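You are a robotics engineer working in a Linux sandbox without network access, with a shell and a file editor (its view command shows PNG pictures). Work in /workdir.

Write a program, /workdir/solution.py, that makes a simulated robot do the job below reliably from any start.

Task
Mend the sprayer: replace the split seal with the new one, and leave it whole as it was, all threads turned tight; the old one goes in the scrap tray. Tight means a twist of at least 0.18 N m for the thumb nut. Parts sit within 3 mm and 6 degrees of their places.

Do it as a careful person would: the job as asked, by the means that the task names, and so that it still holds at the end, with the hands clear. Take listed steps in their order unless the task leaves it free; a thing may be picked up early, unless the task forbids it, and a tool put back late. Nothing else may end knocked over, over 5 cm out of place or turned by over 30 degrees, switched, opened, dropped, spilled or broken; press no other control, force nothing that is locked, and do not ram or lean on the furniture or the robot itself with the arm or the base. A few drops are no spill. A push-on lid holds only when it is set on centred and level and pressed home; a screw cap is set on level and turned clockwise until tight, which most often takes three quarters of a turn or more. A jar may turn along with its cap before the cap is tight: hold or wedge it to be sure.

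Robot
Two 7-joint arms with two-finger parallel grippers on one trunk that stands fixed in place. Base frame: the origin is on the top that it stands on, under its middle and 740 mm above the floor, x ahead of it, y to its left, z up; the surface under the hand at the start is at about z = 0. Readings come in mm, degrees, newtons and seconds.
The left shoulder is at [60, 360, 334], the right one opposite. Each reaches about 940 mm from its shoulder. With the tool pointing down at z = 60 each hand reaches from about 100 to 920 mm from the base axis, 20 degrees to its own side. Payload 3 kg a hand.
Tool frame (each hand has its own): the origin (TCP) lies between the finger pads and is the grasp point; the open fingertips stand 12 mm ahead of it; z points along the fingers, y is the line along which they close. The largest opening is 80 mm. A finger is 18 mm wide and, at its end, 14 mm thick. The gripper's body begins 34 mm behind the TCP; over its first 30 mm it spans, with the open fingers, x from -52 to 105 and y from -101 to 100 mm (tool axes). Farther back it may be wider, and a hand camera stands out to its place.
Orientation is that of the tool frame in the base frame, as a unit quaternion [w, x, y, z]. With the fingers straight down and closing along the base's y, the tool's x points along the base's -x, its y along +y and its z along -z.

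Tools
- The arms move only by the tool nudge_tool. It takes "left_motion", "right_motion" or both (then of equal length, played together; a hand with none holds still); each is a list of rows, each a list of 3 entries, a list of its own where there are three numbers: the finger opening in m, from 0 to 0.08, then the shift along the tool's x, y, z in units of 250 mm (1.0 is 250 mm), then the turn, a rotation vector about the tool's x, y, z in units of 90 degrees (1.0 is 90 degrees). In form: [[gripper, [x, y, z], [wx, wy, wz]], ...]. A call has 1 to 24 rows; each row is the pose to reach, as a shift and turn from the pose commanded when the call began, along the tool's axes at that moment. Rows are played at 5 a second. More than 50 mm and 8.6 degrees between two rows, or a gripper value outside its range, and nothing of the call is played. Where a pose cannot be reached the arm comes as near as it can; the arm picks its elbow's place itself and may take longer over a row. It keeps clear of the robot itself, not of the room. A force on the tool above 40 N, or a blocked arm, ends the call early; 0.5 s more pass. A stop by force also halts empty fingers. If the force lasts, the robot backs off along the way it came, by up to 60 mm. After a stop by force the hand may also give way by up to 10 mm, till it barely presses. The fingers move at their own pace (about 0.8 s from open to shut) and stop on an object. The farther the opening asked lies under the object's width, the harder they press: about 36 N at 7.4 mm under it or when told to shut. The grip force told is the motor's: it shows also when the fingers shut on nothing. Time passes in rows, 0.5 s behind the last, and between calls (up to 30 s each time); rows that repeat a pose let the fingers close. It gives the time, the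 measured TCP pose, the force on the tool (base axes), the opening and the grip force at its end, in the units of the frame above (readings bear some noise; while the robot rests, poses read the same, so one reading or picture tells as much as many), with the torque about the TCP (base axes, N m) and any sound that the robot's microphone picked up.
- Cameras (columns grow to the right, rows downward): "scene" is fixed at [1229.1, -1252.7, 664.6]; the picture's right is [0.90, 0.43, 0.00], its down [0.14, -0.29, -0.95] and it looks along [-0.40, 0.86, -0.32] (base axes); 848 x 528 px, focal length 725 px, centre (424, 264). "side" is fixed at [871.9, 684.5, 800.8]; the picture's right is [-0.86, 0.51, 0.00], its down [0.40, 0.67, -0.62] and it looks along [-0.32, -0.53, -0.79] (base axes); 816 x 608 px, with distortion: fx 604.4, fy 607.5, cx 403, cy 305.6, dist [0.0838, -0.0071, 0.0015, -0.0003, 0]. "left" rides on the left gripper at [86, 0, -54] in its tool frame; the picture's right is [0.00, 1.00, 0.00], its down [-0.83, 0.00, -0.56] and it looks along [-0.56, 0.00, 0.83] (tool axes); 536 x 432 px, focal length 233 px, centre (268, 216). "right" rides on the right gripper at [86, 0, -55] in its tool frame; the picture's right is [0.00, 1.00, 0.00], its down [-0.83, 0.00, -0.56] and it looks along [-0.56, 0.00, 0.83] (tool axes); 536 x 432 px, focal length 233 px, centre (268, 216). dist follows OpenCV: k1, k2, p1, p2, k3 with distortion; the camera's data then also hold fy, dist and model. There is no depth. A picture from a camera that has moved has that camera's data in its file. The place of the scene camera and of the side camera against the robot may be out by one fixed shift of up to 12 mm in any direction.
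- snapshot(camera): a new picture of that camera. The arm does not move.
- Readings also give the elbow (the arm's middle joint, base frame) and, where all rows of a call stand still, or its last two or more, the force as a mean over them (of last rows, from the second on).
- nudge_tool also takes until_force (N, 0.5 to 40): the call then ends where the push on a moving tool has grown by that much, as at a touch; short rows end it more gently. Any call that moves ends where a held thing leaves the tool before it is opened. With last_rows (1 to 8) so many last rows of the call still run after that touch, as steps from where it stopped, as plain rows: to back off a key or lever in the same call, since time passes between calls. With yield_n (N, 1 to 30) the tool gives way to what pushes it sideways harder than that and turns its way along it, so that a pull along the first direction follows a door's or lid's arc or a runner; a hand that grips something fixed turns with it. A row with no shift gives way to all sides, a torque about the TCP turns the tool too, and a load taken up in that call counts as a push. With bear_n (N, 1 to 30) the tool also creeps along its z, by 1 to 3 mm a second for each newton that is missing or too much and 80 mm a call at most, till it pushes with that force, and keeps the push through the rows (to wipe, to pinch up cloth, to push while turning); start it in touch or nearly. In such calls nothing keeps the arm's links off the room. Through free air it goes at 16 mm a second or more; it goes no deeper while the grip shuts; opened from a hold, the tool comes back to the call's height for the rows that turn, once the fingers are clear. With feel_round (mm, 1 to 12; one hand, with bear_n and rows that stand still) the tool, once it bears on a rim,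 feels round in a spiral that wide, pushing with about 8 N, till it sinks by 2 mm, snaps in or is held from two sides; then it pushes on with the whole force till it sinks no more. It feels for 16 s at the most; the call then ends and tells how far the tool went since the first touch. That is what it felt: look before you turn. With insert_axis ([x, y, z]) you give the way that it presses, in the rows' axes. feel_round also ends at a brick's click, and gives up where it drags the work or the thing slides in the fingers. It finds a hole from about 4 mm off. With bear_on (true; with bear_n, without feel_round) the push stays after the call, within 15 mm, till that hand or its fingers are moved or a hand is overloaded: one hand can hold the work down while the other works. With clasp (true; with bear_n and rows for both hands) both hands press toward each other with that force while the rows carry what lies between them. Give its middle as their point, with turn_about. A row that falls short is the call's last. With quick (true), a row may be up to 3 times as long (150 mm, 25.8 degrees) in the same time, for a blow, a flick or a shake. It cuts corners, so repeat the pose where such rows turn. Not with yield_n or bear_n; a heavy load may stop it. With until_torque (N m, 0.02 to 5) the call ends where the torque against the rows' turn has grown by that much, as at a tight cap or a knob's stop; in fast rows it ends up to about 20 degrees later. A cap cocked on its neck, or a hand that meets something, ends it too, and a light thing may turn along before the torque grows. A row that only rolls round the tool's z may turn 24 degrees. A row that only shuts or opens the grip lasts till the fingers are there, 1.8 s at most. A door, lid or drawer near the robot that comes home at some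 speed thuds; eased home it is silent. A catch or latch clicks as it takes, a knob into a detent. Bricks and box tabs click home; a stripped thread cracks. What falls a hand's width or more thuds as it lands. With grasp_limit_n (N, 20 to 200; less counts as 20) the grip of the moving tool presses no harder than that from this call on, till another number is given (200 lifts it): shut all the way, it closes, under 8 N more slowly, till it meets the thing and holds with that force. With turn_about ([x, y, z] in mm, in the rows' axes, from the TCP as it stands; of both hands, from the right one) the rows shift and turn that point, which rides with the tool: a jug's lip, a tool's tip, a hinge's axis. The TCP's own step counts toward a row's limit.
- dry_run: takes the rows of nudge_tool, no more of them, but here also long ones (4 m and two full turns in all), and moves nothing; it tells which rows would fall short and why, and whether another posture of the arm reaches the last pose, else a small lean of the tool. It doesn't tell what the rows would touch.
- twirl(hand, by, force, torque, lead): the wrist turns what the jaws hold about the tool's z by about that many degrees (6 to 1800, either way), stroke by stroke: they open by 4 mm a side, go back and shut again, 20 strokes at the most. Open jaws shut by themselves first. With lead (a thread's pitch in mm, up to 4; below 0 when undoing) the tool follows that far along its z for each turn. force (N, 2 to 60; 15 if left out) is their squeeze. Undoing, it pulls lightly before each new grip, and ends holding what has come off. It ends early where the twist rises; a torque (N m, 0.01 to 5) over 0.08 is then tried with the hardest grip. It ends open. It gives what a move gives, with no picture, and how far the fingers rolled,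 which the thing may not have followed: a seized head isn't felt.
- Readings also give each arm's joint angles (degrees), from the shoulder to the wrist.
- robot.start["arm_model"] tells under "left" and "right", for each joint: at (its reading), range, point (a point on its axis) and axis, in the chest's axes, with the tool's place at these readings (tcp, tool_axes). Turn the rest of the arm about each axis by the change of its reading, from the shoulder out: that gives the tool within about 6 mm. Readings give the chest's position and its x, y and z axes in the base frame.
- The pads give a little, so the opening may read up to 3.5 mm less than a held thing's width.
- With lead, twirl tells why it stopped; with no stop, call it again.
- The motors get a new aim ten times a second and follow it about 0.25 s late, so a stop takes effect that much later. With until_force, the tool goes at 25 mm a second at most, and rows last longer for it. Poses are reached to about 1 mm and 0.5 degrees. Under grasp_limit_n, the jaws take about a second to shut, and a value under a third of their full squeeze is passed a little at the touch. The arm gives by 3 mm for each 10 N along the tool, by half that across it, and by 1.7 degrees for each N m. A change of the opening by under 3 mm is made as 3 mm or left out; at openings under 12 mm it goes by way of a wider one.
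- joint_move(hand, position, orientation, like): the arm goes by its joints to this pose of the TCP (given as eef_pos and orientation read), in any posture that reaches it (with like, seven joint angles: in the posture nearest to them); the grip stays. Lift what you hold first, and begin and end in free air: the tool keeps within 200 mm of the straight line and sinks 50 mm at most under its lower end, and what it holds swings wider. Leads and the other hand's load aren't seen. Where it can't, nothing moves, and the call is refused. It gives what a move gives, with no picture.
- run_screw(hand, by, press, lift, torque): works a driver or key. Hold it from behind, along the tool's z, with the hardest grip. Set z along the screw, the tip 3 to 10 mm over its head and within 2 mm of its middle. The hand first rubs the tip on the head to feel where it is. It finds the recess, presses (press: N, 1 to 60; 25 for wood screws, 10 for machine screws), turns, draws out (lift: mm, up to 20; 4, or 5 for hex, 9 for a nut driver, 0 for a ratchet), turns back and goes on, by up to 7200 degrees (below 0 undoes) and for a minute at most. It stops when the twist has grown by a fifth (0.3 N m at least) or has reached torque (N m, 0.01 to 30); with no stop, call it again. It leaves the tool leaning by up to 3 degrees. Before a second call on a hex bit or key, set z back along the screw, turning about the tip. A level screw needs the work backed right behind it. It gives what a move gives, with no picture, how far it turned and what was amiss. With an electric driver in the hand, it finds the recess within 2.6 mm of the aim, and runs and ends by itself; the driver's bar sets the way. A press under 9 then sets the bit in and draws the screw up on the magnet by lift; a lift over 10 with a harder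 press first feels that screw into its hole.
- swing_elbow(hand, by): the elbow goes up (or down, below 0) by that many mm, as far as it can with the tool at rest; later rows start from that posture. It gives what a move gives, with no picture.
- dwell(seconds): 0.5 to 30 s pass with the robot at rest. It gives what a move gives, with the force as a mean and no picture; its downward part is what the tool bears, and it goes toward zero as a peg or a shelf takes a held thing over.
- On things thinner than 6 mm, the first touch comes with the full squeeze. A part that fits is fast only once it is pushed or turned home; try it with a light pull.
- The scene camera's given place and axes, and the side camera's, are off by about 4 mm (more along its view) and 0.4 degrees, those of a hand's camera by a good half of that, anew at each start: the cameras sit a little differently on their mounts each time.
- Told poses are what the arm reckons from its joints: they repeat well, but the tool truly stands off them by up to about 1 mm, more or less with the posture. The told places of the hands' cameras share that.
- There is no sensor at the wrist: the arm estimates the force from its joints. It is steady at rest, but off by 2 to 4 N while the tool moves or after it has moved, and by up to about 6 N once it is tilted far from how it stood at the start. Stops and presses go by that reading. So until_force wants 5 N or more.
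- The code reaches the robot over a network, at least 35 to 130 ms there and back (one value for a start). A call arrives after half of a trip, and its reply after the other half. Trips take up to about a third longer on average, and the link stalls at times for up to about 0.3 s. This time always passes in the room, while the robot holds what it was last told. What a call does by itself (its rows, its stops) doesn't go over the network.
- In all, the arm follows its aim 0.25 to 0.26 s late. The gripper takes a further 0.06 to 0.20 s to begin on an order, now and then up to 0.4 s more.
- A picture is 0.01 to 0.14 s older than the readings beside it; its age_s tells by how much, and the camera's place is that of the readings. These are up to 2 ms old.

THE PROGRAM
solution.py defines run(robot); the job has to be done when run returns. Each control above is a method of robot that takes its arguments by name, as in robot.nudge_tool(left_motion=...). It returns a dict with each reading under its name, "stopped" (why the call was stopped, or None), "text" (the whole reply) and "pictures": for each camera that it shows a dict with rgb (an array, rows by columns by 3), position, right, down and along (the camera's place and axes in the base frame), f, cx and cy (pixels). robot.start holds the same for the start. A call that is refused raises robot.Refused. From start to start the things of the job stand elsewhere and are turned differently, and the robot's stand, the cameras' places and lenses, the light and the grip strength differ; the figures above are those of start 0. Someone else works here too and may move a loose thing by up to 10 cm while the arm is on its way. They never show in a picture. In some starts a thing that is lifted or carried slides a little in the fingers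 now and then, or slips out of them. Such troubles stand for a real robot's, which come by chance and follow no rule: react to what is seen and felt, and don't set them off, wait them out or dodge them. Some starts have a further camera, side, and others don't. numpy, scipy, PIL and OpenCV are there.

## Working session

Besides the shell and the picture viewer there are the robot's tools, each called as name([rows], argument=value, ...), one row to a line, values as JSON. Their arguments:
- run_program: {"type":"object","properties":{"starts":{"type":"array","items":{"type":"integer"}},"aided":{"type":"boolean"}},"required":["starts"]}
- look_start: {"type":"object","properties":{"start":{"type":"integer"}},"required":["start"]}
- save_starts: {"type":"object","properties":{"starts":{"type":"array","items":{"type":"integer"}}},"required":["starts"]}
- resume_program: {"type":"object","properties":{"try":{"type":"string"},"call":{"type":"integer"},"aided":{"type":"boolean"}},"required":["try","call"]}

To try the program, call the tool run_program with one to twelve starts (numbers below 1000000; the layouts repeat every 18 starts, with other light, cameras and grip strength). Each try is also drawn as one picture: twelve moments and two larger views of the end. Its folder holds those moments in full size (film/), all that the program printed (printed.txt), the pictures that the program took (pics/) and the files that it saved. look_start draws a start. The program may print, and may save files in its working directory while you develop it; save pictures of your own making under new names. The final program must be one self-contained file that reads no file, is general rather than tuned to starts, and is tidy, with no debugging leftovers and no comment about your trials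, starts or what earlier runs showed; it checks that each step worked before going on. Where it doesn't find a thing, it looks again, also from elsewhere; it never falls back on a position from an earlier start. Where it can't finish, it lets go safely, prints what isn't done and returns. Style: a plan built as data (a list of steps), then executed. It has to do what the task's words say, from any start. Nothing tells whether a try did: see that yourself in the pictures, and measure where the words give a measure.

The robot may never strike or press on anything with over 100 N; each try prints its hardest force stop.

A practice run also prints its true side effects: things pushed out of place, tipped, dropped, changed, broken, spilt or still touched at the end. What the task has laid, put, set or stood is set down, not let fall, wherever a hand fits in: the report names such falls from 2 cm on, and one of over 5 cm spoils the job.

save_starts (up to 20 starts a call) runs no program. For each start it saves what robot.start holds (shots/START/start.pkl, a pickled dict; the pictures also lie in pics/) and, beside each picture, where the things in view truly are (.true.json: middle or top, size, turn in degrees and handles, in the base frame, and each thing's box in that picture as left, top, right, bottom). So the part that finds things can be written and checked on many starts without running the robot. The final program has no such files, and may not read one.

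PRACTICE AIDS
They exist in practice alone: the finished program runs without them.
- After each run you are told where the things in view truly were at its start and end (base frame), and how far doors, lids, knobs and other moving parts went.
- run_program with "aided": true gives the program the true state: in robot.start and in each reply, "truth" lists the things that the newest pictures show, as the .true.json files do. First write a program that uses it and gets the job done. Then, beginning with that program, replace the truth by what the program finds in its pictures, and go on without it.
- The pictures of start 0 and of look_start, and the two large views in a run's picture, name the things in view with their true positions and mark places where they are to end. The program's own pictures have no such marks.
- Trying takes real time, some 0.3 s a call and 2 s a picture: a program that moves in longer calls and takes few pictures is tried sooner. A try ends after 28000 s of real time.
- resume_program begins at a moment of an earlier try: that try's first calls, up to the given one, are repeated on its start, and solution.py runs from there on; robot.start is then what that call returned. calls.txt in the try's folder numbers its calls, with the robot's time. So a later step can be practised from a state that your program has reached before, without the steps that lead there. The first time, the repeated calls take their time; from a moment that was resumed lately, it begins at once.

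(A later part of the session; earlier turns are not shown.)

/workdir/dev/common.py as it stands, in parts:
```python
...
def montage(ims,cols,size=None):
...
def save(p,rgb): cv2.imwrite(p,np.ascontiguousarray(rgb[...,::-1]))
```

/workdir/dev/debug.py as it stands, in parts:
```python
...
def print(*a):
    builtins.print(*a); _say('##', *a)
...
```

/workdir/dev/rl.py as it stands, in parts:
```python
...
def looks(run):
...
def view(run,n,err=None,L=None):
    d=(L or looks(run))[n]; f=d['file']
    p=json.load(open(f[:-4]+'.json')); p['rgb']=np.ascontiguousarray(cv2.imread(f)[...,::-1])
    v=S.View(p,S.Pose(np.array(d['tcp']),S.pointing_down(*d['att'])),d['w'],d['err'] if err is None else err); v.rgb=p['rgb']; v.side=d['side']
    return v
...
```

```bash
cd /workdir && sed -n 1,420p dev/part_b.py
```

```text
# ---------------------------------------------------------------- an arm

PLAY = 18.0   # how much wider than a part the fingers open for it
TOUCH = 6.0   # N
PITCHES = (0, -15, 15, -25, 30, 45)  # at which the hand's body still clears the top that a part lies on


class Mishap(Exception):
    """A step went wrong in a way that looking and trying again may mend."""


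class Arm:
    """One arm. Its yaw is counted through, as the wrist winds."""

    def __init__(self, robot, side, loose):
        self.robot, self.side = robot, side
        self.loose = loose  # where it notes the parts that it lets go of
        self.outward = 1 if side == "left" else -1
        self.camera_error = np.zeros(6)
        self.part = None  # what it holds,
        self.span = 0.0   # how wide that is between the fingers,
        self.load = None  # and its pose in the tool's frame
        self.read(robot.start)
        self.aim = self.tool
        self.opening = min(self.width, 80.0)

    def read(self, reply):
        quaternion = np.roll(reply[self.side + "_orientation"], -1)
        self.tool = Pose(np.array(reply[self.side + "_eef_pos"], float), Rotation.from_quat(quaternion).as_matrix())
        self.width, self.squeeze = reply[self.side + "_gripper_width"], reply[self.side + "_gripper_force"]
        yaw, *lean = attitude_of(self.tool.axes)
        wound = self.outward * (reply[self.side + "_joint angles"][6] - 30)
        self.yaw = wound + (yaw - wound + 180) % 360 - 180
        self.pitch, self.roll = 5 * np.round(np.divide(lean, 5))

    def call(self, control, **arguments):
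        """Run a control of the robot; returns why it was stopped, if it was."""
        try:
            reply = getattr(self.robot, control)(**arguments)
        except self.robot.Refused as refusal:
            self.aim = self.tool
            raise Mishap(f"the robot refused: {refusal}") from refusal
        self.read(reply)
        stopped = reply["stopped"] or ""
        if stopped or control != "nudge_tool":
            self.aim = self.tool
        if self.part and ("left the tool" in stopped or not self.grips(self.part, self.span)):
            part, self.part, self.aim = self.part, None, self.tool
            self.loose[part] = Pose(at_height(self.tool.place, 0))
            raise Mishap(f"the {part.name} slipped out of the fingers")
        return stopped

    def grips(self, part, span):
        return self.squeeze > 1.5 and span - part.give - 3 < self.width < span + 3

    def rows(self, path):
        """The rows that lead from the present aim through poses given as place, yaw, pitch and roll."""
        return [[self.opening / 1000, (self.aim.own(pose[:3]) / 250).tolist(),
                 (turn_between(self.aim.axes, pointing_down(*pose[3:])) / 90).tolist()] for pose in path]

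    @property
    def stance(self):
        return np.r_[self.aim.place, self.yaw, self.pitch, self.roll]

    def move(self, place=None, yaw=None, pitch=None, roll=None, opening=None, pace=40.0, rest=0, **options):
        """Go straight to a pose. With until_force, returns False if a touch ended the move."""
        if opening is not None:
            self.opening = min(opening, 80.0)
        start = self.stance
        goal = np.r_[start[:3] if place is None else place,
                     [old if new is None else new for old, new in zip(start[3:], (yaw, pitch, roll))]]
        count = int(max(np.linalg.norm((goal - start)[:3]) / pace, np.linalg.norm((goal - start)[3:]) / 7.5)) + 1
        path = list(np.linspace(start, goal, count + 1)[1:]) + [goal] * rest
        for stretch in (path[first:first + 22] for first in range(0, len(path), 22)):
            rows = self.rows(stretch)
            self.aim = Pose(stretch[-1][:3], pointing_down(*stretch[-1][3:]))
            stopped = self.call("nudge_tool", **{self.side + "_motion": rows}, **options)
            if stopped and "until_force" in options:
                return False
            shift, twist = self.tool.place - self.aim.place, turn_between(self.aim.axes, self.tool.axes)
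            if stopped or np.linalg.norm(shift) > 6 or np.linalg.norm(twist) > 4:
                self.aim = self.tool
                raise Mishap(f"the {self.side} hand did not get where it was sent")
            # The arm follows its aim with a little stick and slip; the readings keep the aim from drifting.
            self.aim = Pose(self.aim.place + 0.35 * shift, self.aim.axes @ turn(0.35 * twist))
        return True

    def back_out(self, by, **options):
        self.move(self.aim.place - by * pointing_down(*self.stance[3:])[:, 2], **options)

    def rise(self, z, **options):
        if self.aim.place[2] < z - 2:
            self.move(at_height(self.aim.place, z), **options)

    def serves(self, place):
        """Whether the hand gets to the place with ease when it points down."""
        return apart(place, (60, 360 * self.outward)) < 770 and place[1] * self.outward > -200

    def can_reach(self, place, yaw, pitch):
        over = np.r_[place[:2], self.aim.place[2], yaw, pitch, 0]
        path = np.r_[np.linspace(self.stance, over, 12), np.linspace(over, np.r_[place, over[3:]], 4)]
        return "every row is in reach" in self.robot.dry_run(**{self.side + "_motion": self.rows(path)})["text"]

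    def look(self):
        picture = self.robot.snapshot(camera=self.side)["pictures"][self.side]
        return View(picture, self.tool, self.width, self.camera_error)

    def close_on(self, part, span, seen):
        """Shut the fingers on the part and take note of how it lies between them."""
        self.move(opening=span - 7.5 if part.give else 0, rest=2, grasp_limit_n=22 if part.give else 32)
        if not self.grips(part, span):
            self.move(opening=span + PLAY, rest=1)
            raise Mishap(f"the fingers missed the {part.name}")
        self.loose.pop(part, None)
        along = self.tool.axes.T @ seen.axes[:, 2]
        axes = turn([0, np.degrees(np.arctan2(along[0], along[2])), 0])  # the fingers have squared it to their faces
        middle = self.tool.own(seen.carry(part.height / 2 * UP)) * [1, 0, 1]
        self.part, self.span, self.load = part, span, Pose(middle - part.height / 2 * axes[:, 2], axes, GOOD)

    def check_load(self, view):
        """See how the held part lies in the fingers, as it may have slid or turned there."""
        part, across = self.part, self.tool.axes[:, 1]
        squash = np.eye(3) - np.outer(across, across) * bool(part.give) * max(0, 1 - (self.width + 0.7) / self.span)
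        seen = fit([view], part.shape, Pose(self.held.place, squash @ self.held.axes), (1.5, 1.5, 0))
        slid = fit([view], part.shape, seen, (2.5, 2.5, 3))
        if abs(slid.place[2] - seen.place[2]) > 1.3 and slid.quality > seen.quality:
            seen = slid
        turned = fit([view], part.shape, slid, (2, 2, 2), tilt=8)
        if turned.quality > seen.quality + 0.05:
            seen = turned
        if part.sided:
            seen = best_of([seen, fit([view], part.shape, turned_over(part, seen), (1, 1, 1))], -1)
        self.load.quality = seen.quality
        if seen.quality > FAINT:
            axes = self.tool.axes.T @ np.linalg.inv(squash) @ seen.axes
            self.load = Pose(self.tool.own(seen.place), axes, seen.quality)

    @property
    def held(self):
        """The held part's pose in the base frame."""
        return Pose(self.tool.carry(self.load.place), self.tool.axes @ self.load.axes)

    @property
    def holds_square(self):
        """Whether the load is known to lie well in the fingers and in line with them, either way up."""
        if self.load.quality <= FAINT or abs(self.load.place[0]) > 7:
            return False
        return self.load.tilt < 5 or (self.load.tilt > 175 and self.span == self.part.width
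                                      and abs(self.load.place[2] - self.part.grip) < 6)

    @property
    def holds_upright(self):
        return self.holds_square and self.load.tilt > 90

    def bring(self, foot, **options):
        """Move so that the held part's foot comes to this place."""
        return self.move(foot - pointing_down(*self.stance[3:]) @ self.load.place, **options)

    def release(self):
        self.loose[self.part], self.part = self.held, None
        self.move(opening=self.span + PLAY, rest=1)


# ---------------------------------------------------------------- grasps

def clearance(points, tool, opening):
    """The least distance of the points from the hand, as it comes in along its fingers."""
    local = tool.own(points)
    local[:, 1] = np.abs(local[:, 1])
    boxes = np.array([[[-9, opening / 2, -300], [9, opening / 2 + 14, 12]],  # finger
                      [[-11, 0, -300], [11, opening / 2 + 26, -14]],         # its root
                      [[-24, -101, -300], [24, 101, -34]],                   # palm
                      [[-52, -20, -300], [0, 20, -34]],                      # block on the palm
                      [[70, -17, -300], [105, 17, -38]],                     # camera
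                      [[0, -17, -300], [105, 17, -70]],                      # its stalk
                      [[-55, -55, -300], [55, 55, -100]]])                   # wrist
    outside = np.maximum(boxes[:, :1] - local, local - boxes[:, 1:])
    return (np.linalg.norm(np.maximum(outside, 0), axis=2) + np.minimum(outside.max(2), 0)).min()


def grasp_point(part, seen, pitch):
    """Where the TCP goes to take a part that lies like this, and how wide the part is there."""
    if not (seen.tilt or pitch):
        return seen.place + part.grip * UP, part.width
    middle = seen.carry(part.shape.drums[0][2] / 2 * UP)
    fingertips = 12 * np.cos(np.radians(pitch)) + 9 * abs(np.sin(np.radians(pitch)))
    return at_height(middle, max(middle[2] + 4, footing(part, seen)[2] + fingertips + 2)), 2 * part.radius


def levelling(part, axis):
    """The pitch at which to let go of a part whose axis lies so in the tool, and how ill it then lands."""
    def cost(pitch):
        tilt = np.degrees(np.arccos(np.clip(pointing_down(0, pitch)[2] @ axis, -1, 1)))
        lean = min(tilt, 180 - tilt)
        return lean / 20 + max(0, lean - 35) / 3 + 4 * (part.sided and tilt > 90) + abs(pitch) / 100

    pitch = min(range(min(PITCHES), max(PITCHES) + 1, 5), key=cost)
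    return pitch, cost(pitch)


def grasps(arm, part, seen, obstacles):
    """Yaws and pitches at which to take the part, the best first."""
    obstacles = obstacles[(obstacles[:, 2] > footing(part, seen)[2] + 4)
                          & (np.linalg.norm(obstacles - seen.place, axis=1) < 320)]

    def merit(attitude):
        place, span = grasp_point(part, seen, attitude[1])
        tool = Pose(place, pointing_down(*attitude))
        room = clearance(np.vstack([obstacles, place - 100 * UP]), tool, span + PLAY)
        axis = tool.axes.T @ seen.axes[:, 2]
        return (min(3 * room, room, 8) - 40 * abs(axis[1]) - levelling(part, axis)[1]
                - abs(attitude[0]) / 90 - abs(attitude[1]) / 15 - 3 * (abs(axis[0]) > 0.08))

    yaws = -arm.outward * np.arange(-45, 226, 10)
    return sorted(((yaw, pitch) for yaw in np.r_[0, yaws] for pitch in PITCHES), key=merit, reverse=True)


def slab(pose, size, spacing=8.0):
    """Points all over a rectangle."""
    x, y = np.meshgrid(*(np.linspace(-s / 2, s / 2, int(s / spacing) + 1) for s in size))
    return pose.carry(np.c_[x.ravel(), y.ravel(), np.zeros(x.size)])


# ---------------------------------------------------------------- the job

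TRAVEL = 165.0   # height of the TCP at which a hand and its load clear the sprayer's head
LOW = 70.0       # and at which they clear what lies on the table
SURVEY = 330.0   # height of the TCP for an overview, and out of the way
MEETING = 260.0  # and at which the hands meet, lying level
LOWEST = 92.5    # height of the TCP over the stem at which the palm just clears its tip
TIGHT, FIRM = 0.2, 0.3       # N m on the thumb nut: what it must bear, and the most that it is given
STROKE, STROKES = 150.0, 16  # turn of the wrist on the thumb nut between two grips; how many at most

LOOKOUTS = {"right": [(470, -20), (470, -300), (400, -160), (560, -160), (470, 170), (470, -450)],
            "left": [(470, 330), (470, 480), (400, 400), (560, 400), (470, 180)]}
CALIBRATION_VIEWS = [(70, 0, 0), (35, 75, 0), (35, -75, 0), (0, 0, 0), (20, 0, 60), (20, 0, 120)]
PARKING = [(-15, 48), (-15, -48), (75, -48), (75, 48), (105, 0), (30, 0), (-105, 62), (-105, -62)]
SEARCH = [(0, 0), (90, 0), (0, -130), (0, 130), (-90, 0), (130, -130), (130, 130), (-130, -150), (-130, 150),
          (220, 0), (0, -300), (0, 300), (160, -300), (160, 300), (0, -480), (0, 480)]
FEELERS = [(0, 0), (1.3, 0), (-1.3, 0), (0, 1.3), (0, -1.3), (2, 2), (-2, -2), (2, -2), (-2, 2)]


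class Job:
    """What is known of the table, and the steps of the plan."""

    def __init__(self, robot):
        self.head = [SEAT, OLD_SEAL, DIFFUSER, BUMPER, FACE, NUT]  # what sits on the stem
        self.loose = {}    # the parts that lie about, each with its pose as last known
        self.stem = None   # where the stem's axis meets the table
        self.valve = None  # axes of the valve, x along its handle
        self.board = self.tray = None
        self.blocked = []  # places where something else stands in the way
        self.right, self.left = Arm(robot, "right", self.loose), Arm(robot, "left", self.loose)

    def obstacles(self, but=None):
        """Points on all that a hand must keep clear of."""
        valve = Pose(self.stem, self.valve)
        points = [valve.carry(circle(19, z, 12)) for z in (50, 62)]
        points += [rims(part, Pose(at_height(self.stem, part.seat))) for part in self.head]
        points += [valve.carry(circle(STEM_RADIUS, z, 4)) for z in np.linspace(80, STEM_TIP, 6)]
        for middle, size in (((0, 0, 40), (44, 64)), ((75, 0, 40), (130, 28)), ((75, 0, 62), (130, 12)),
                             ((20, 0, PLATE_TOP), PLATE_SIZE)):
            points.append(slab(Pose(valve.carry(np.array(middle)), self.valve), size, 6.0))
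        points += [rims(part, pose) for part, pose in self.loose.items() if part is not but]
        points += [place + circle(8, 0, 6) for place in self.blocked]
        points += [slab(self.board, BOARD_SIZE), self.tray.carry(rectangle(TRAY_SIZE, 0, 6.0)[0])]
        points.append(slab(Pose(np.array([270, 0, 135]), turn([0, 63, 0])), (300, 640), 12.0))  # the leaflet's room
        return np.vstack(points)

    # -- getting about

    def other(self, arm):
        return self.left if arm is self.right else self.right

    def arm_for(self, place, arm):
        """This arm if it serves the place, else the other."""
        return arm if arm.serves(place) or not self.other(arm).serves(place) else self.other(arm)

    def stand_by(self, arm):
        place = np.array([470, 480 * arm.outward, SURVEY])
        if np.linalg.norm(arm.aim.place - place) > 20:
            arm.rise(TRAVEL)
            arm.move(place, 0, 0, 0)

    def travel(self, arm, place, yaw=0.0, pitch=0.0, **options):
        self.stand_by(self.other(arm))
        arm.rise(TRAVEL)
        arm.move(place, yaw, pitch, 0, **options)

    def carry(self, arm, place, yaw=0.0):
        """Take the load towards the place, low and round the valve where it goes along the handle."""
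        across = self.valve[:, 1] * -np.sign(self.valve[0, 1])
        way = [at_height(self.stem + 95 * across, TRAVEL),
               at_height(self.stem + 70 * across + 170 * self.valve[:, 0], LOW)]
        start, end = (np.array([arm.aim.place, place]) - self.stem) @ self.valve[:, 0]
        if arm is self.left or arm.pitch or arm.roll or min(start, end) > 20 or max(start, end) < 200:
            self.travel(arm, at_height(place, TRAVEL), yaw)
        elif start < end:
            arm.rise(TRAVEL)
            for spot in way:
                arm.move(spot)
            arm.move(at_height(place, LOW), yaw)
        else:
            for spot in way[::-1]:
                arm.move(spot, yaw)

    def lookouts(self, arm):
        """Overviews of the arm's side of the table, one after the other."""
        for spot in LOOKOUTS[arm.side]:
            self.travel(arm, at_height(spot, SURVEY))
            yield arm.look()

    def view_of(self, arm, place, back=25.0, aside=0.0, yaw=0.0):
        """A picture from the travelling height, with the camera drawn back towards the place."""
        self.travel(arm, at_height(place, TRAVEL) + turn([0, 0, yaw]) @ [back, aside, 0], yaw, rest=1)
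        return arm.look()

    # -- finding things

    def find_sprayer(self):
        for view in self.lookouts(self.right):
            if self.spot_head(view, view.eye + [140, 0, 0], 330):
                return self.calibrate(self.right)
        raise Mishap("the sprayer is not to be seen")

    def spot_head(self, view, near, reach):
        """Search the picture for the sprayer's head as it should now be."""
        key = max(self.head, key=lambda part: part.radius)
        found = candidates(view, key, at_height(near, key.seat), reach, [np.eye(3)], 5)
        head = best_of(fit([view], head_shape(self.head), Pose(at_height(s.place, 0)), (2, 2, 0)) for s in found)
        plate = head and find_rectangle(view, PLATE_SIZE, "bluish", at_height(head.place, PLATE_TOP), 35)
        if plate:
            self.stem = head.place
            self.valve = plate.axes @ turn([0, 0, 180 * (plate.own(head.place)[0] > 0)])
        return bool(plate)

    def calibrate(self, arm):
        """Learn how the hand's camera sits on its mount, from the head seen from several sides."""
        self.find_stem(arm)
        views = [self.view_of(arm, self.stem, back, aside, -arm.outward * yaw) for back, aside, yaw in CALIBRATION_VIEWS]
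        for spread in ((4, 4, 2), (1, 1, 1)):
            seen = [fit([view], head_shape(self.head), Pose(self.stem), spread) for view in views]
            clear = [k for k, s in enumerate(seen) if s.quality > FAINT]
            if len(clear) < len(views) - 1:
                raise Mishap("the sprayer's head did not show from all sides")
            arm.camera_error[:] = camera_error([views[k] for k in clear], [seen[k] for k in clear])
            self.stem = fit(views, head_shape(self.head), Pose(self.stem), (3, 3, 0)).place

    def find_stem(self, arm, yaw=0.0):
        """Look closely at the stem, following the valve if it has moved; returns the picture."""
        for back in (25, 50, 5, 70):
            view = self.view_of(arm, self.stem, back, yaw=yaw)
            head = fit([view], head_shape(self.head), Pose(self.stem), (3, 3, 0))
            if head.quality > GOOD - 0.05:
                if NUT not in self.head:
                    head = fit([view], stem_shape(self.head), head, (0.4, 0.4, 0))
                self.stem = head.place
                return view
            self.spot_head(view, self.stem, 140)
        raise Mishap("the sprayer's head does not look as it should")

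    def find_board(self):
        for view in self.lookouts(self.right):
            seal = spot_part(view, NEW_SEAL, at_height(view.eye + [140, 0, 0], BOARD_TOP), 330)
            board = seal and find_rectangle(view, BOARD_SIZE, "white", at_height(seal.place, BOARD_TOP), 220)
            if board and abs(board.place[1] - view.eye[1]) < 200:
                self.loose[NEW_SEAL], self.board = seal, board
                self.blocked.append(at_height(seal.place, 2 * BOARD_TOP))  # the seal's stand
                return
        raise Mishap("the board with the new seal is not to be seen")

    def find_tray(self):
        for view in self.lookouts(self.left):
            tray = find_rectangle(view, TRAY_SIZE, "orange", at_height(view.eye + [140, 0, 0], TRAY_RIM), 260)
            if tray:
                self.tray = tray
                return
        raise Mishap("the scrap tray is not to be seen")

    def follow_tray(self):
        """Stand over the tray, wherever it is now; returns the picture."""
        for _ in range(3):
            last = self.tray
            view = self.view_of(self.left, last.place, 10)
            tray = find_rectangle(view, TRAY_SIZE, "orange", last.place, 130)
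            if tray is None:
                self.find_tray()
                continue
            self.tray = tray
            if apart(last.place, tray.place) < 30:
                return view
        raise Mishap("the scrap tray does not stay in view")

    def seen_on_stem(self, views, part):
        """The part's pose if it is anywhere on the stem, else None."""
        stem = Shape(()) if part is NUT else stem_shape(self.head + [part])
        found = [fit(views, part.shape, Pose(at_height(self.stem, z), axes), (1, 1, 2.5), around=stem)
                 for axes in ways_to_lie(part, False)[:1] for z in np.arange(part.seat, STEM_TIP + 3, 6)]
        return best_of(s for s in found if shows_colour(views[0], part, s) and apart(s.place, self.stem) < 4)

    def spottings(self, view, part, spot):
        """Where the picture seems to show the part: lying flat, then askew, then up on the valve."""
        for askew in (False, True):
            yield spot_part(view, part, at_height(spot, TRAY_FLOOR), 150, askew)
        if apart(spot, self.stem) < 110:
            for z in (40, self.head[-1].seat + self.head[-1].height, STEM_TIP - 6):
                yield spot_part(view, part, at_height(self.stem, z), 45, True)

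    def locate(self, arm, part):
        """Search round a loose part's last place; returns an arm for it, its pose and pictures of it."""
        last = self.loose[part].place
        if apart(last, self.stem) < 60:
            views = [self.view_of(arm, self.stem, back) for back in (60, 10)]
            seen = self.seen_on_stem(views, part)
            if seen:
                return arm, seen, views
        for shift in SEARCH:
            spot = np.clip(last[:2] + shift, (380, -560), (700, 560))
```

```bash
cd /workdir && sed -n 420,730p dev/part_b.py; cat dev/debug.py dev/build.sh dev/rl.py dev/t11.py
```

```text
            spot = np.clip(last[:2] + shift, (380, -560), (700, 560))
            arm = self.arm_for(spot + (25, 0), arm)
            view = self.view_of(arm, spot)
            for spotted in filter(None, self.spottings(view, part, spot)):
                taker = self.arm_for(spotted.place + (55, 0, 0), arm)
                place = np.maximum(spotted.place, (370, -np.inf, 0))
                aside = np.copysign(50, place[1] - self.stem[1])
                views = [view if taker is arm and apart(place, spot) < 20 else self.view_of(taker, place),
                         self.view_of(taker, place, 55, aside)]
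                seen = make_out(views, part, spotted)
                if seen:
                    self.loose[part] = seen
                    return taker, seen, views
        raise Mishap(f"the {part.name} is not to be seen")

    # -- taking parts

    def fetch(self, arm, part):
        """Get the part into a hand, upright and square in the fingers; returns the arm that has it."""
        for _ in range(5):
            arm = next((a for a in (self.right, self.left) if a.part), None) or self.take(arm, part)
            if arm.holds_upright:
                return arm
            if arm.holds_square:
                self.hand_over(arm)
            else:
                self.park(arm)
        raise Mishap(f"the {part.name} does not come to lie well in the fingers")

    def take(self, arm, part):
        """Take the part as it lies, with this arm if it can; returns the arm that has it."""
        if part in self.head:
            views = [self.find_stem(arm)]
            seen = Pose(at_height(self.stem, part.seat))
        else:
            arm, seen, views = self.locate(arm, part)
        if apart(seen.place, self.stem) < 5 and seen.tilt < 90:
            self.take_off_stem(arm, part, seen)
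        else:
            self.pick_up(arm, part, seen, views)
        return arm

    def take_off_stem(self, arm, part, seen):
        place = at_height(seen.place, max(seen.place[2] + part.grip, LOWEST))
        self.travel(arm, at_height(place, TRAVEL), opening=part.width + PLAY)
        seen = self.reach_round(arm, part, seen, place, Shape(()) if part is NUT else stem_shape([part]))
        if part is NUT:
            self.unscrew(arm)
            seen = Pose(arm.tool.place - part.grip * UP)
        arm.close_on(part, part.width, seen)
        self.head = [p for p in self.head if p is not part]
        arm.bring(at_height(arm.held.place, max(STEM_TIP, arm.held.place[2]) + 6), pace=6)

    def unscrew(self, arm):
        for force in (20, 20, 30, 40):
            stopped = arm.call("twirl", hand=arm.side, by=-900, force=force, lead=-STEM_PITCH)
            if "come off" in stopped:
                return
            arm.move(at_height(self.stem, arm.aim.place[2]), opening=NUT.width + PLAY)
        raise Mishap("the thumb nut does not come off")

    def pick_up(self, arm, part, seen, views):
        for yaw, pitch in grasps(arm, part, seen, self.obstacles(part))[:40]:
            if arm.can_reach(grasp_point(part, seen, pitch)[0], yaw, pitch):
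                break
        else:
            raise Mishap(f"the {part.name} lies out of reach")
        place, span = grasp_point(part, seen, pitch)
        hover = place - 32 * pointing_down(yaw, pitch)[:, 2]
        self.travel(arm, at_height(hover, max(TRAVEL, hover[2])), yaw, pitch, opening=span + PLAY)
        arm.move(hover + 30 * UP)
        self.approach(arm, part, hover, pace=10)
        views = views + [arm.look()]
        seen = settle(views, part, seen, (2, 2, 2))
        self.confirm(views[-1], part, seen, Shape(()))
        place, span = grasp_point(part, seen, pitch)
        arm.close_on(part, span, self.reach_round(arm, part, seen, place, Shape(())))
        arm.back_out(35, pace=15)
        arm.check_load(arm.look())

    def approach(self, arm, part, place, pace):
        if not arm.move(place, pace=pace, rest=1, until_force=TOUCH) and np.linalg.norm(arm.tool.place - place) > 3:
            raise Mishap(f"something is in the hand's way at the {part.name}")

    def confirm(self, view, part, seen, around):
        """The part's pose in a picture from close by, where it must still be."""
        near = fit([view], part.shape, seen, (2, 2, 0), around=around)
        if near.quality < FAINT or not shows_colour(view, part, near):
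            raise Mishap(f"the {part.name} is no longer where it was")
        return near

    def reach_round(self, arm, part, seen, place, around):
        """Bring the open fingers round the part; returns its pose as seen from there."""
        arm.move(place - 22 * pointing_down(arm.yaw, arm.pitch)[:, 2], pace=20)
        self.approach(arm, part, place, pace=4)
        near = self.confirm(arm.look(), part, seen, around)
        if apart(near.place, seen.place) > 2.5:
            arm.move(arm.aim.place + near.place - seen.place, pace=4)
        return near

    def hand_over(self, giver):
        """Pass the load to the other hand, face to face, which turns it over."""
        part, taker = giver.part, self.other(giver)
        meeting = np.array([np.clip(self.stem[0] - 100, 430, 520), 0, MEETING])
        self.travel(giver, meeting + (0, 60 * giver.outward, 0))
        giver.move(meeting, roll=90 * giver.outward)
        giver.check_load(giver.look())
        if not giver.holds_square:
            raise Mishap(f"the {part.name} has shifted in the fingers")
        seen = giver.held if giver.load.tilt < 90 else turned_over(part, giver.held)
        place = seen.carry(part.grip * UP)
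        taker.move(place + (0, 150 * taker.outward, 0), -90 * taker.outward, -90, opening=part.width + PLAY)
        taker.move(place + (0, 25 * taker.outward, 0), pace=25)
        self.approach(taker, part, place, pace=4)
        giver.move()
        taker.close_on(part, part.width, replace(seen, axes=taker.tool.axes @ turn([180, 0, 0])))
        giver.release()
        del self.loose[part]
        giver.back_out(60, pace=15)
        self.travel(taker, meeting + (0, 60 * taker.outward, 0))
        taker.check_load(taker.look())

    # -- putting parts

    def set_down(self, arm, place):
        """Lower the held part onto the surface at this place until it bears, and let go."""
        part = arm.part
        self.carry(arm, place)
        arm.move(pitch=levelling(part, arm.load.axes[:, 2])[0])
        arm.bring(resting(part, place, arm.held.axes).place + 35 * UP)
        arm.check_load(arm.look())
        foot = resting(part, place, arm.held.axes).place
        clear = arm.bring(foot + (7 if arm.load.quality > FAINT else 18) * UP, pace=5, until_force=TOUCH)
        if not clear or arm.bring(foot - 11 * UP, pace=2, until_force=TOUCH):
            self.blocked.append(place + 20 * UP)
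            raise Mishap(f"there is no room for the {part.name} where it was to lie")
        arm.release()
        arm.back_out(35)

    def park(self, arm):
        """Lay the held part down where there is room, on the board if the arm gets there."""
        table = [np.array([x, y, 0.0]) for x in (440, 520, 600) for y in range(-520, 521, 40)]
        spots = [self.board.carry(at_height(spot, 0)) for spot in PARKING]
        spots += sorted(table, key=lambda spot: apart(spot, arm.aim.place))
        obstacles = self.obstacles()

        def room(spot):
            higher = obstacles[obstacles[:, 2] > spot[2] + 3]
            gaps = np.linalg.norm((higher - spot)[:, :2], axis=1) - 70 * (higher[:, 2] > 45)
            return min(gaps.min(), 55)

        self.set_down(arm, max((spot for spot in spots if arm.serves(spot + (55, 0, 0))), key=room))

    def lay_aside(self, part):
        """Take the part off the stem and see that it lies apart from it."""
        for _ in range(3):
            if part in self.head or self.right.part:
                self.park(self.fetch(self.right, part))
            arm, seen, _ = self.locate(self.right, part)
            if footing(part, seen)[2] < 30 and apart(seen.place, self.stem) > 120:
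                return
            self.park(self.take(arm, part))
        raise Mishap(f"the {part.name} does not stay where it is laid")

    def scrap(self, part):
        arm = self.fetch(self.left, part)
        if arm is self.right:
            self.hand_over(arm)
        self.follow_tray()
        self.set_down(self.left, at_height(self.tray.place, TRAY_FLOOR))
        seen = spot_part(self.follow_tray(), part, at_height(self.tray.place, TRAY_FLOOR), 100)
        if not seen or np.any(np.abs(self.tray.own(seen.place)[:2]) > np.divide(TRAY_SIZE, 2) - 15):
            raise Mishap(f"the {part.name} does not lie in the tray")

    def bring_over_stem(self, part, wound):
        """Hold the part just over the stem's tip, its hole in line with it; returns the arm that does."""
        arm = self.fetch(self.right, part)
        yaw = self.wound_back(arm) if wound else 0.0
        self.carry(arm, self.stem, yaw)
        arm.check_load(self.find_stem(arm, yaw))
        if not arm.holds_upright:
            raise Mishap(f"the {part.name} has shifted in the fingers")
        arm.bring(at_height(self.stem, STEM_TIP + 14))
        arm.bring(at_height(self.stem, STEM_TIP + 5), pace=5)
        return arm

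    def put_on(self, part):
        arm = self.bring_over_stem(part, False)
        for shift in FEELERS:
            axis = self.stem + at_height(shift, 0)
            arm.bring(at_height(axis, STEM_TIP + 3), pace=5)
            arm.bring(at_height(axis, STEM_TIP - 9), pace=1.5, until_force=9)
            if arm.held.place[2] < STEM_TIP - 5:
                break
            arm.bring(at_height(arm.held.place, STEM_TIP + 3), pace=5)
        else:
            self.park(arm)
            raise Mishap(f"the {part.name} does not go onto the stem")
        seat = max(part.seat + 0.5, LOWEST + 0.5 - arm.load.place[2])
        for force in (10, 12, 15):
            if arm.bring(at_height(arm.held.place, seat), pace=3, until_force=force) or arm.held.place[2] < seat + 2:
                break
        arm.release()
        self.check_seat(arm, part)

    def check_seat(self, arm, part):
        views = [self.view_of(arm, self.stem, back, yaw=arm.yaw) for back in (0, 60)]
        seen = self.seen_on_stem(views, part)
        if not seen or not -4 < seen.place[2] - part.seat < 2:
            raise Mishap(f"the {part.name} does not sit in its place")
        self.head.append(part)
        del self.loose[part]

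    def wound_back(self, arm):
        """The yaw from which the wrist has a whole stroke to go, clockwise."""
        return 180.0 if arm is self.right else 30.0

    def screw_on(self, part):
        arm = self.bring_over_stem(part, True)
        arm.bring(at_height(self.stem, STEM_TIP + 2), pace=3)
        still = {arm.side + "_motion": [[0, [0, 0, 0], [0, 0, 0]]] * 3}
        if "sank" not in arm.call("nudge_tool", **still, bear_n=7, feel_round=3):
            arm.aim = arm.tool
            self.park(arm)
            raise Mishap("the thumb nut does not find the stem")
        self.loose[part], arm.part = arm.held, None
        for strokes in range(STROKES):
            if self.turn_nut(arm, STROKE, TIGHT):
                if strokes < 4:
                    raise Mishap("the thumb nut jams on its thread")
                self.turn_nut(arm, 45, FIRM)
                if self.turn_nut(arm, 45, TIGHT):
                    return self.check_seat(arm, part)
        raise Mishap("the thumb nut does not come tight")

    def turn_nut(self, arm, by, torque):
        """One stroke on the nut, then the wrist goes back; returns whether the torque was reached."""
        stopped = arm.call("twirl", hand=arm.side, by=by, force=20, lead=STEM_PITCH, torque=torque)
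        if arm.width < NUT.width:
            raise Mishap("the thumb nut is gone from the stem")
        arm.move(opening=NUT.width + PLAY)
        arm.move(at_height(self.stem, max(arm.aim.place[2], NUT.seat + NUT.grip)), self.wound_back(arm))
        return "rose to the torque" in stopped

    # -- between and after the steps

    def recover(self):
        """After a mishap, draw the hands back."""
        for arm in (self.right, self.left):
            if arm.aim.place[2] < TRAVEL - 10 or arm.pitch or arm.roll:
                arm.back_out(30, pace=10, opening=None if arm.part else max(arm.opening, arm.span + PLAY))

    def withdraw(self):
        for arm in (self.right, self.left):
            if arm.part:
                self.park(arm)
        for arm in (self.right, self.left):
            self.stand_by(arm)


# ---------------------------------------------------------------- the plan

PLAN = [
    ("find the sprayer", Job.find_sprayer),
    ("find the board and the new seal", Job.find_board),
    ("find the scrap tray", Job.find_tray),
    ("ready the left hand's camera", lambda job: job.calibrate(job.left)),
    ("unscrew the thumb nut", Job.lay_aside, NUT),
    ("take off the spray face", Job.lay_aside, FACE),
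    ("take off the bumper", Job.lay_aside, BUMPER),
    ("take off the diffuser", Job.lay_aside, DIFFUSER),
    ("put the split seal in the scrap tray", Job.scrap, OLD_SEAL),
    ("put on the new seal", Job.put_on, NEW_SEAL),
    ("put on the diffuser", Job.put_on, DIFFUSER),
    ("put on the bumper", Job.put_on, BUMPER),
    ("put on the spray face", Job.put_on, FACE),
    ("screw the thumb nut tight", Job.screw_on, NUT),
]
ATTEMPTS = 8


def attempt(job, title, action, *arguments):
    """Do one step, trying again after a mishap; returns whether it was done."""
    for count in range(ATTEMPTS):
        try:
            if count:
                job.recover()
            action(job, *arguments)
            return True
        except Mishap as mishap:
            print(f"{title}: {mishap}")
    return False


def run(robot):
    job = Job(robot)
    left_to_do = list(PLAN)
    while left_to_do and attempt(job, *left_to_do[0]):
        left_to_do.pop(0)
    attempt(job, "take the hands away", Job.withdraw)
    if left_to_do:
        print("Not done: " + "; ".join(step[0] for step in left_to_do) + ".")
    else:
        print("Done: the sprayer has its new seal, the thumb nut is tight, the old seal is in the tray.")


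# ================= development only =================
np.set_printoptions(suppress=True, linewidth=200, precision=1)
import builtins, sys as _sys, time as _time
_log = open('log.txt', 'w')
def _say(*a):
    builtins.print(*a, file=_log, flush=True)
def print(*a):
    builtins.print(*a); _say('##', *a)
_call = Arm.call
def _call2(self, control, **kw):
    aim = self.aim
    rob = self.robot
    class Spy:
        Refused = rob.Refused
        def __getattr__(s, name):
            def f(**k):
                r = getattr(rob, name)(**k); h = self.side
                _say(f"{r['time_s']:6.1f} {h[0]} {name[:5]} aim {aim.place} {np.round(attitude_of(aim.axes)).astype(int)} err {np.array(r[h+'_eef_pos'])-aim.place} w {r[h+'_gripper_width']}/{r[h+'_gripper_force']} F {np.array(r[h+'_wrist_force'])} q {np.array(r[h+'_joint angles'])[[0,2,6]].astype(int)} {r.get('fingers rolled','')} {(r['stopped'] or '').replace('stopped in row','row').replace(' ('+h+' hand)','')[:60]}")
                return r
            return f
    self.robot = Spy()
    try: return _call(self, control, **kw)
    finally: self.robot = rob
Arm.call = _call2
def _p(s): return 'None' if s is None else f"{s.place} tilt {s.tilt:.0f} q {s.quality:.2f} e {s.evidence:.0f}"
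_fit = fit
def fit(views, shape, guess, spread, tilt=0.0, around=Shape(())):
    r = _fit(views, shape, guess, spread, tilt, around)
    f = _sys._getframe(1)
    while f.f_code.co_name.startswith('<') or f.f_code.co_name == 'best_of': f = f.f_back
    if f.f_code.co_name not in ('settle', 'seen_on_stem'):
        _say(f"      fit {f.f_code.co_name} n{len(views)} r{shape.drums[0][0]} {guess.place} -> {_p(r)}")
    return r
def _wrap(f, show):
    def g(*a, **k):
        t = _time.process_time(); r = f(*a, **k); _say(f"      {f.__name__} {show(r, *a, **k)} ({_time.process_time()-t:.1f}s)"); return r
    return g
find_rectangle = _wrap(find_rectangle, lambda r, *a: f"{a[2]} {_p(r)}")
camera_error = _wrap(camera_error, lambda r, *a: np.round(r, 2).tolist())
spot_part = _wrap(spot_part, lambda r, v, part, near, reach, askew=False: f"{part.name} near {near} askew {askew}: {_p(r)}")
make_out = _wrap(make_out, lambda r, v, part, s: f"{part.name}: {_p(r)} axis {r and r.axes[:,2]}")
grasps = _wrap(grasps, lambda r, arm, part, seen, obs: [(int(y), p, round(clearance(obs[obs[:,2]>footing(part, seen)[2]+4], Pose(grasp_point(part, seen, p)[0], pointing_down(y, p)), grasp_point(part, seen, p)[1]+PLAY))) for y, p in r[:3]])
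Job.seen_on_stem = _wrap(Job.seen_on_stem, lambda r, job, v, part: f"{part.name}: {_p(r)}")
Arm.can_reach = _wrap(Arm.can_reach, lambda r, arm, *a: f"{a} {r}")
Arm.check_load = _wrap(Arm.check_load, lambda r, arm, v: f"{_p(arm.load)} square {arm.holds_square}")
Job.hand_over = _wrap(Job.hand_over, lambda r, *a: 'done')
_look = Arm.look
_n = [0]
def _look2(self):
    v = _look(self); _n[0] += 1
    _say(f"      look {_n[0]} {self.side} tcp {self.tool.place.tolist()} att {np.round(attitude_of(self.tool.axes),2).tolist()} w {self.width} err {np.round(self.camera_error,3).tolist()}")
    return v
Arm.look = _look2
_attempt = attempt
def attempt(job, title, *a):
    _say('=====', title)
    return _attempt(job, title, *a)
#!/bin/sh
cd /workdir
cat dev/part_a.py dev/part_b.py > solution.py
for f in "$@"; do cat dev/$f.py >> solution.py; done
python -m py_compile solution.py && wc -l solution.py
# reload the views of a debug run
import sys,re,glob,json,cv2,numpy as np
sys.path.insert(0,'/workdir/dev')
from common import *
import importlib.util
def lib():
    src=open('/workdir/dev/part_a.py').read()+open('/workdir/dev/part_b.py').read()
    import types
    m=types.ModuleType('sol'); sys.modules['sol']=m; exec(compile(src,'sol','exec'),m.__dict__); return m
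S=lib()
np.set_printoptions(suppress=True,linewidth=200,precision=2)
def looks(run):
    fs=sorted(f for f in glob.glob(f'/workdir/runs/{run}/pics/*.png') if not f.split('/')[-1].startswith('000_'))
    out={}
    for l in open(f'/workdir/runs/{run}/log.txt'):
        m=re.match(r'\s+look (\d+) (\w+) tcp (\[.*?\]) yaw (\S+) pitch (\S+) w (\S+) err (\[.*\])',l)
        if m: out[int(m[1])]=dict(side=m[2],tcp=eval(m[3]),att=(float(m[4]),float(m[5])),w=float(m[6]),err=np.array(eval(m[7])))
        m=re.match(r'\s+look (\d+) (\w+) tcp (\[.*?\]) att (\[.*?\]) w (\S+) err (\[.*\])',l)
        if m: out[int(m[1])]=dict(side=m[2],tcp=eval(m[3]),att=eval(m[4]),w=float(m[5]),err=np.array(eval(m[6])))
    off=len(fs)-len(out)
    for k in out: out[k]['file']=fs[k-1+max(off,0)]
    return out
def view(run,n,err=None,L=None):
    d=(L or looks(run))[n]; f=d['file']
    p=json.load(open(f[:-4]+'.json')); p['rgb']=np.ascontiguousarray(cv2.imread(f)[...,::-1])
    v=S.View(p,S.Pose(np.array(d['tcp']),S.pointing_down(*d['att'])),d['w'],d['err'] if err is None else err); v.rgb=p['rgb']; v.side=d['side']
    return v
def draw(v,shape,pose,Sc=4,half=70,around=None):
    P,_=S.outline(shape,pose.own(v.eye),around or S.Shape(())); P=pose.carry(P); P=P[~v.behind_fingers(P)]
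    px=v.project(P)
    c=px.mean(0).astype(int); M=np.float32([[Sc,0,Sc*(half-c[0])],[0,Sc,Sc*(half-c[1])]])
    im=cv2.warpAffine(v.rgb,M,(2*half*Sc,2*half*Sc),flags=cv2.INTER_CUBIC)
    for p in px:
        q=Sc*(p+half-c); cv2.circle(im,(int(round(q[0])),int(round(q[1]))),1,(0,255,0),-1)
    return im
from rl import *
import time
def P(s): return None if s is None else f"{s.place} tilt {s.tilt:.0f} q {s.quality:.2f} e {s.evidence:.0f}"
print(S.attitude_of(S.pointing_down(100,30,0)),S.attitude_of(S.pointing_down(-90,-90,0)),S.attitude_of(S.pointing_down(0,0,-90)),S.pointing_down(0,0,-90)[:,2],S.pointing_down(-90,-90)[:,2])
run='016_start28'; L=looks(run)
for n,near in ((68,(505,-190,4)),(71,(417,86,4))):
    v=view(run,n,None,L)
    for askew in (False,True):
        t=time.time(); s=S.spot_part(v,S.NUT,np.array(near,float),150,askew); print(n,askew,P(s),round(time.time()-t,1))
    t=time.time(); print(P(S.make_out([v,view(run,n+1,None,L)],S.NUT,s)),round(time.time()-t,1))
for k in range(18,30):
    run=f'016_start{k}'; L=looks(run); v=view(run,1,None,L)
    t=time.time(); near=v.eye+[140,0,0]
    c=S.candidates(v,S.BUMPER,S.at_height(near,95),330,[np.eye(3)],5)
    h=S.best_of(S.fit([v],S.head_shape([S.SEAT,S.OLD_SEAL,S.DIFFUSER,S.BUMPER,S.FACE,S.NUT]),S.Pose(S.at_height(s.place,0)),(2,2,0)) for s in c)
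    v=view(run,10,None,L)
    print(k,[round(float(s.quality),2) for s in c],P(h),round(time.time()-t,1), '|',v.side, P(S.spot_part(v,S.NEW_SEAL,S.at_height(v.eye+[140,0,0],8),330)))
```

```bash
cd /workdir/dev && cat common.py mont.py | head -60; for k in 24 28 29; do head -12 ../runs/016_start$k/log.txt | cut -c1-200; done; cat > t12.py <<'E'
from rl import *
ims=[]
for k in (24,28,29,18):
    run=f'016_start{k}'; L=looks(run); v=view(run,1,None,L)
    ims.append(v.rgb)
    print(k,L[1]['file'],v.eye,v.white)
save('/workdir/out/a.png',montage(ims,2)) if False else None
import cv2
cv2.imwrite('/workdir/out/a.png',np.vstack([np.hstack(ims[:2]),np.hstack(ims[2:])])[...,::-1])
E
python t12.py
```

```text
import json,pickle,numpy as np,cv2
def load(s):
    d=pickle.load(open(f'/workdir/shots/{s}/start.pkl','rb'))
    T={}
    for c in d['pictures']:
        t=json.load(open(f'/workdir/shots/{s}/pics/000_{c}.true.json'))
        for o in t['things']:
            T[o['name']]=o
    return d,T
def montage(ims,cols,size=None):
    if size: ims=[cv2.resize(i,size,interpolation=cv2.INTER_CUBIC if i.shape[1]<size[0] else cv2.INTER_AREA) for i in ims]
    h=max(i.shape[0] for i in ims); w=max(i.shape[1] for i in ims)
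    rows=(len(ims)+cols-1)//cols
    M=np.zeros((rows*h,cols*w,3),np.uint8)
    for k,i in enumerate(ims):
        if i.ndim==2: i=np.dstack([i]*3)
        M[k//cols*h:k//cols*h+i.shape[0],k%cols*w:k%cols*w+i.shape[1]]=i
    return M
def save(p,rgb): cv2.imwrite(p,np.ascontiguousarray(rgb[...,::-1]))
import sys,glob,cv2
sys.path.insert(0,'/workdir/dev')
from common import *
# usage: mont.py run_dir out cols scale [crop x0,y0,x1,y1] [indices]
d,out,cols,scale=sys.argv[1],sys.argv[2],int(sys.argv[3]),float(sys.argv[4])
crop=[int(v) for v in sys.argv[5].split(',')] if len(sys.argv)>5 and sys.argv[5]!='-' else None
fs=sorted(f for f in glob.glob(d+'/pics/*.png') if not f.split('/')[-1].startswith('000_'))
if len(sys.argv)>6:
    a=sys.argv[6]
    if ':' in a: i,j=a.split(':'); fs=fs[int(i or 0):int(j) if j else None]
    else: fs=[fs[int(i)] for i in a.split(',')]
ims=[]
for f in fs:
    im=cv2.imread(f)[...,::-1]
    if crop: im=im[crop[1]:crop[3],crop[0]:crop[2]]
    im=np.ascontiguousarray(cv2.resize(im,None,fx=scale,fy=scale,interpolation=cv2.INTER_CUBIC if scale>=1 else cv2.INTER_AREA))
    cv2.putText(im,f.split('/')[-1][:-4],(3,14),0,0.5,(255,255,0),1)
    ims.append(im)
save('/workdir/out/'+out,montage(ims,cols)); print(len(ims))
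===== find the sprayer
   1.7 l nudge aim [470. 480. 330.] err [ 0.  -0.2  0.3] w 80.1/0.1 F [ 2.3 -1.3  1.8] Mz 0.04 q [ -6.4  -9.4 -13.4]  
   3.3 r nudge aim [470. -20. 330.] err [-0.5  0.  -0.3] w 80.1/0.1 F [0.8 0.  0.2] Mz -0.01 q [26.5 13.1 39.4]  
      look 1 right tcp [469.5, -20.0, 329.7] yaw -0.11 pitch 0.0 w 80.1 err [0.0, 0.0, 0.0, 0.0, 0.0, 0.0]
      fit best_of n1 r17.6 [531.8  81.5   0. ] -> [530.8  81.3   0. ] tilt 0.0 q 0.79
      rect bluish (array([529.8,  60.3,   8. ]), 84, 0.62)
   7.0 r nudge aim [555.8  81.3 165. ] err [-0.6  0.4 -0.2] w 80.1/0.0 F [0.8 0.  0. ] Mz -0.07 q [31.  12.1 46.8]  
      look 2 right tcp [555.2, 81.7, 164.8] yaw 0.00 pitch 0.0 w 80.1 err [0.0, 0.0, 0.0, 0.0, 0.0, 0.0]
      fit find_stem n1 r17.6 [530.8  81.3   0. ] -> [529.8  80.7   0. ] tilt 0.0 q 0.82
   8.4 r nudge aim [599.8  80.7 165. ] err [ 0.4 -0.4  0.4] w 80.1/0.1 F [ 0.  -0.4 -0.9] Mz 0.03 q [29.9 11.2 44. ]  
      look 3 right tcp [600.2, 80.3, 165.4] yaw 0.00 pitch 0.0 w 80.1 err [0.0, 0.0, 0.0, 0.0, 0.0, 0.0]
   9.9 r nudge aim [564.8 155.7 165. ] err [-0.2  0.7 -0.3] w 80.1/0.0 F [-0.7 -0.9  1. ] Mz 0.05 q [36.6 11.7 50.7]  
===== find the sprayer
   1.6 l nudge aim [470. 480. 330.] err [ 0.1  1.1 -0.1] w 79.9/0.1 F [-0.4  0.2  0. ] Mz 0.15 q [ -3.2 -12.6 -12.4]  
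   3.4 r nudge aim [470. -20. 330.] err [-0.1  0.   0.1] w 79.9/0.1 F [ 1.6 -0.1 -0.7] Mz 0.06 q [28.6 11.  39.4]  
      look 1 right tcp [469.9, -20.0, 330.1] yaw 0.00 pitch 0.0 w 79.9 err [0.0, 0.0, 0.0, 0.0, 0.0, 0.0]
      fit best_of n1 r17.6 [514.7  87.5   0. ] -> [513.6  87.1   0. ] tilt 0.0 q 0.80
      rect bluish (array([516.6,  66.1,   8. ]), -90, 0.58)
   6.9 r nudge aim [538.6  87.1 165. ] err [-0.8  0.1 -0.5] w 79.9/0.0 F [ 0.  -1.6 -0.3] Mz 0.07 q [33.3 10.9 47.7]  
      look 2 right tcp [537.8, 87.2, 164.5] yaw 0.00 pitch 0.0 w 79.9 err [0.0, 0.0, 0.0, 0.0, 0.0, 0.0]
      fit find_stem n1 r17.6 [513.6  87.1   0. ] -> [514.8  85.5   0. ] tilt 0.0 q 0.72
   8.3 r nudge aim [584.8  85.5 165. ] err [ 0.4 -0.6 -0.2] w 79.9/0.2 F [-2.   0.2  1.2] Mz -0.07 q [31.8 10.  44.6]  
      look 3 right tcp [585.2, 84.9, 164.8] yaw 0.00 pitch 0.0 w 79.9 err [0.0, 0.0, 0.0, 0.0, 0.0, 0.0]
   9.8 r nudge aim [549.8 160.5 165. ] err [0.  0.5 0.1] w 79.9/0.0 F [-0.7 -2.7 -0.8] Mz 0.05 q [38.4 10.6 51.3]  
===== find the sprayer
   2.5 l nudge aim [470. 480. 330.] err [ 0.3 -0.5  0.1] w 80.0/0.0 F [-3.1  0.4  1.7] Mz -0.02 q [ -5.5 -10.1 -12.9]  
   4.5 r nudge aim [470. -20. 330.] err [-0.6 -0.1  0.1] w 80.0/0.0 F [ 1.4 -0.9  0.5] Mz 0.0 q [24.9 14.7 39.3]  
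      look 1 right tcp [469.4, -20.1, 330.1] yaw -0.00 pitch 0.0 w 80.0 err [0.0, 0.0, 0.0, 0.0, 0.0, 0.0]
      fit best_of n1 r17.6 [528.3  41.    0. ] -> [529.2  40.7   0. ] tilt 0.0 q 0.77
      rect bluish (array([528.2,  19.7,   8. ]), -84, 0.55)
   7.7 r nudge aim [554.2  40.7 165. ] err [-0.3  0.2 -0.1] w 80.0/0.2 F [-0.4  1.   0. ] Mz -0.08 q [27.2 12.9 44.2]  
      look 2 right tcp [553.9, 40.9, 164.9] yaw 0.00 pitch 0.0 w 80.0 err [0.0, 0.0, 0.0, 0.0, 0.0, 0.0]
      fit find_stem n1 r17.6 [529.2  40.7   0. ] -> [531.   40.5   0. ] tilt 0.0 q 0.70
   8.9 r nudge aim [601.   40.5 165. ] err [-0.2 -0.4  0. ] w 80.0/0.1 F [ 0.   0.4 -0.6] Mz 0.04 q [26.2 11.8 41.5]  
      look 3 right tcp [600.8, 40.1, 165.0] yaw 0.00 pitch 0.0 w 80.0 err [0.0, 0.0, 0.0, 0.0, 0.0, 0.0]
  10.3 r nudge aim [566.  115.5 165. ] err [-0.2  0.7  0.1] w 80.0/0.0 F [ 0.3  0.4 -1.4] Mz -0.29 q [32.9 12.5 48.7]  
24 /workdir/runs/016_start24/pics/003_right.png [383.8 -20.5 384.4] [218.5  223.38 222.77]
28 /workdir/runs/016_start28/pics/003_right.png [383.7 -20.5 384.9] [221.86 227.12 235.72]
29 /workdir/runs/016_start29/pics/003_right.png [384.3 -20.  384.8] [193.37 189.89 181.21]
18 /workdir/runs/016_start18/pics/003_right.png [384.5 -21.  383.8] [195.1  192.68 187.29]
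```

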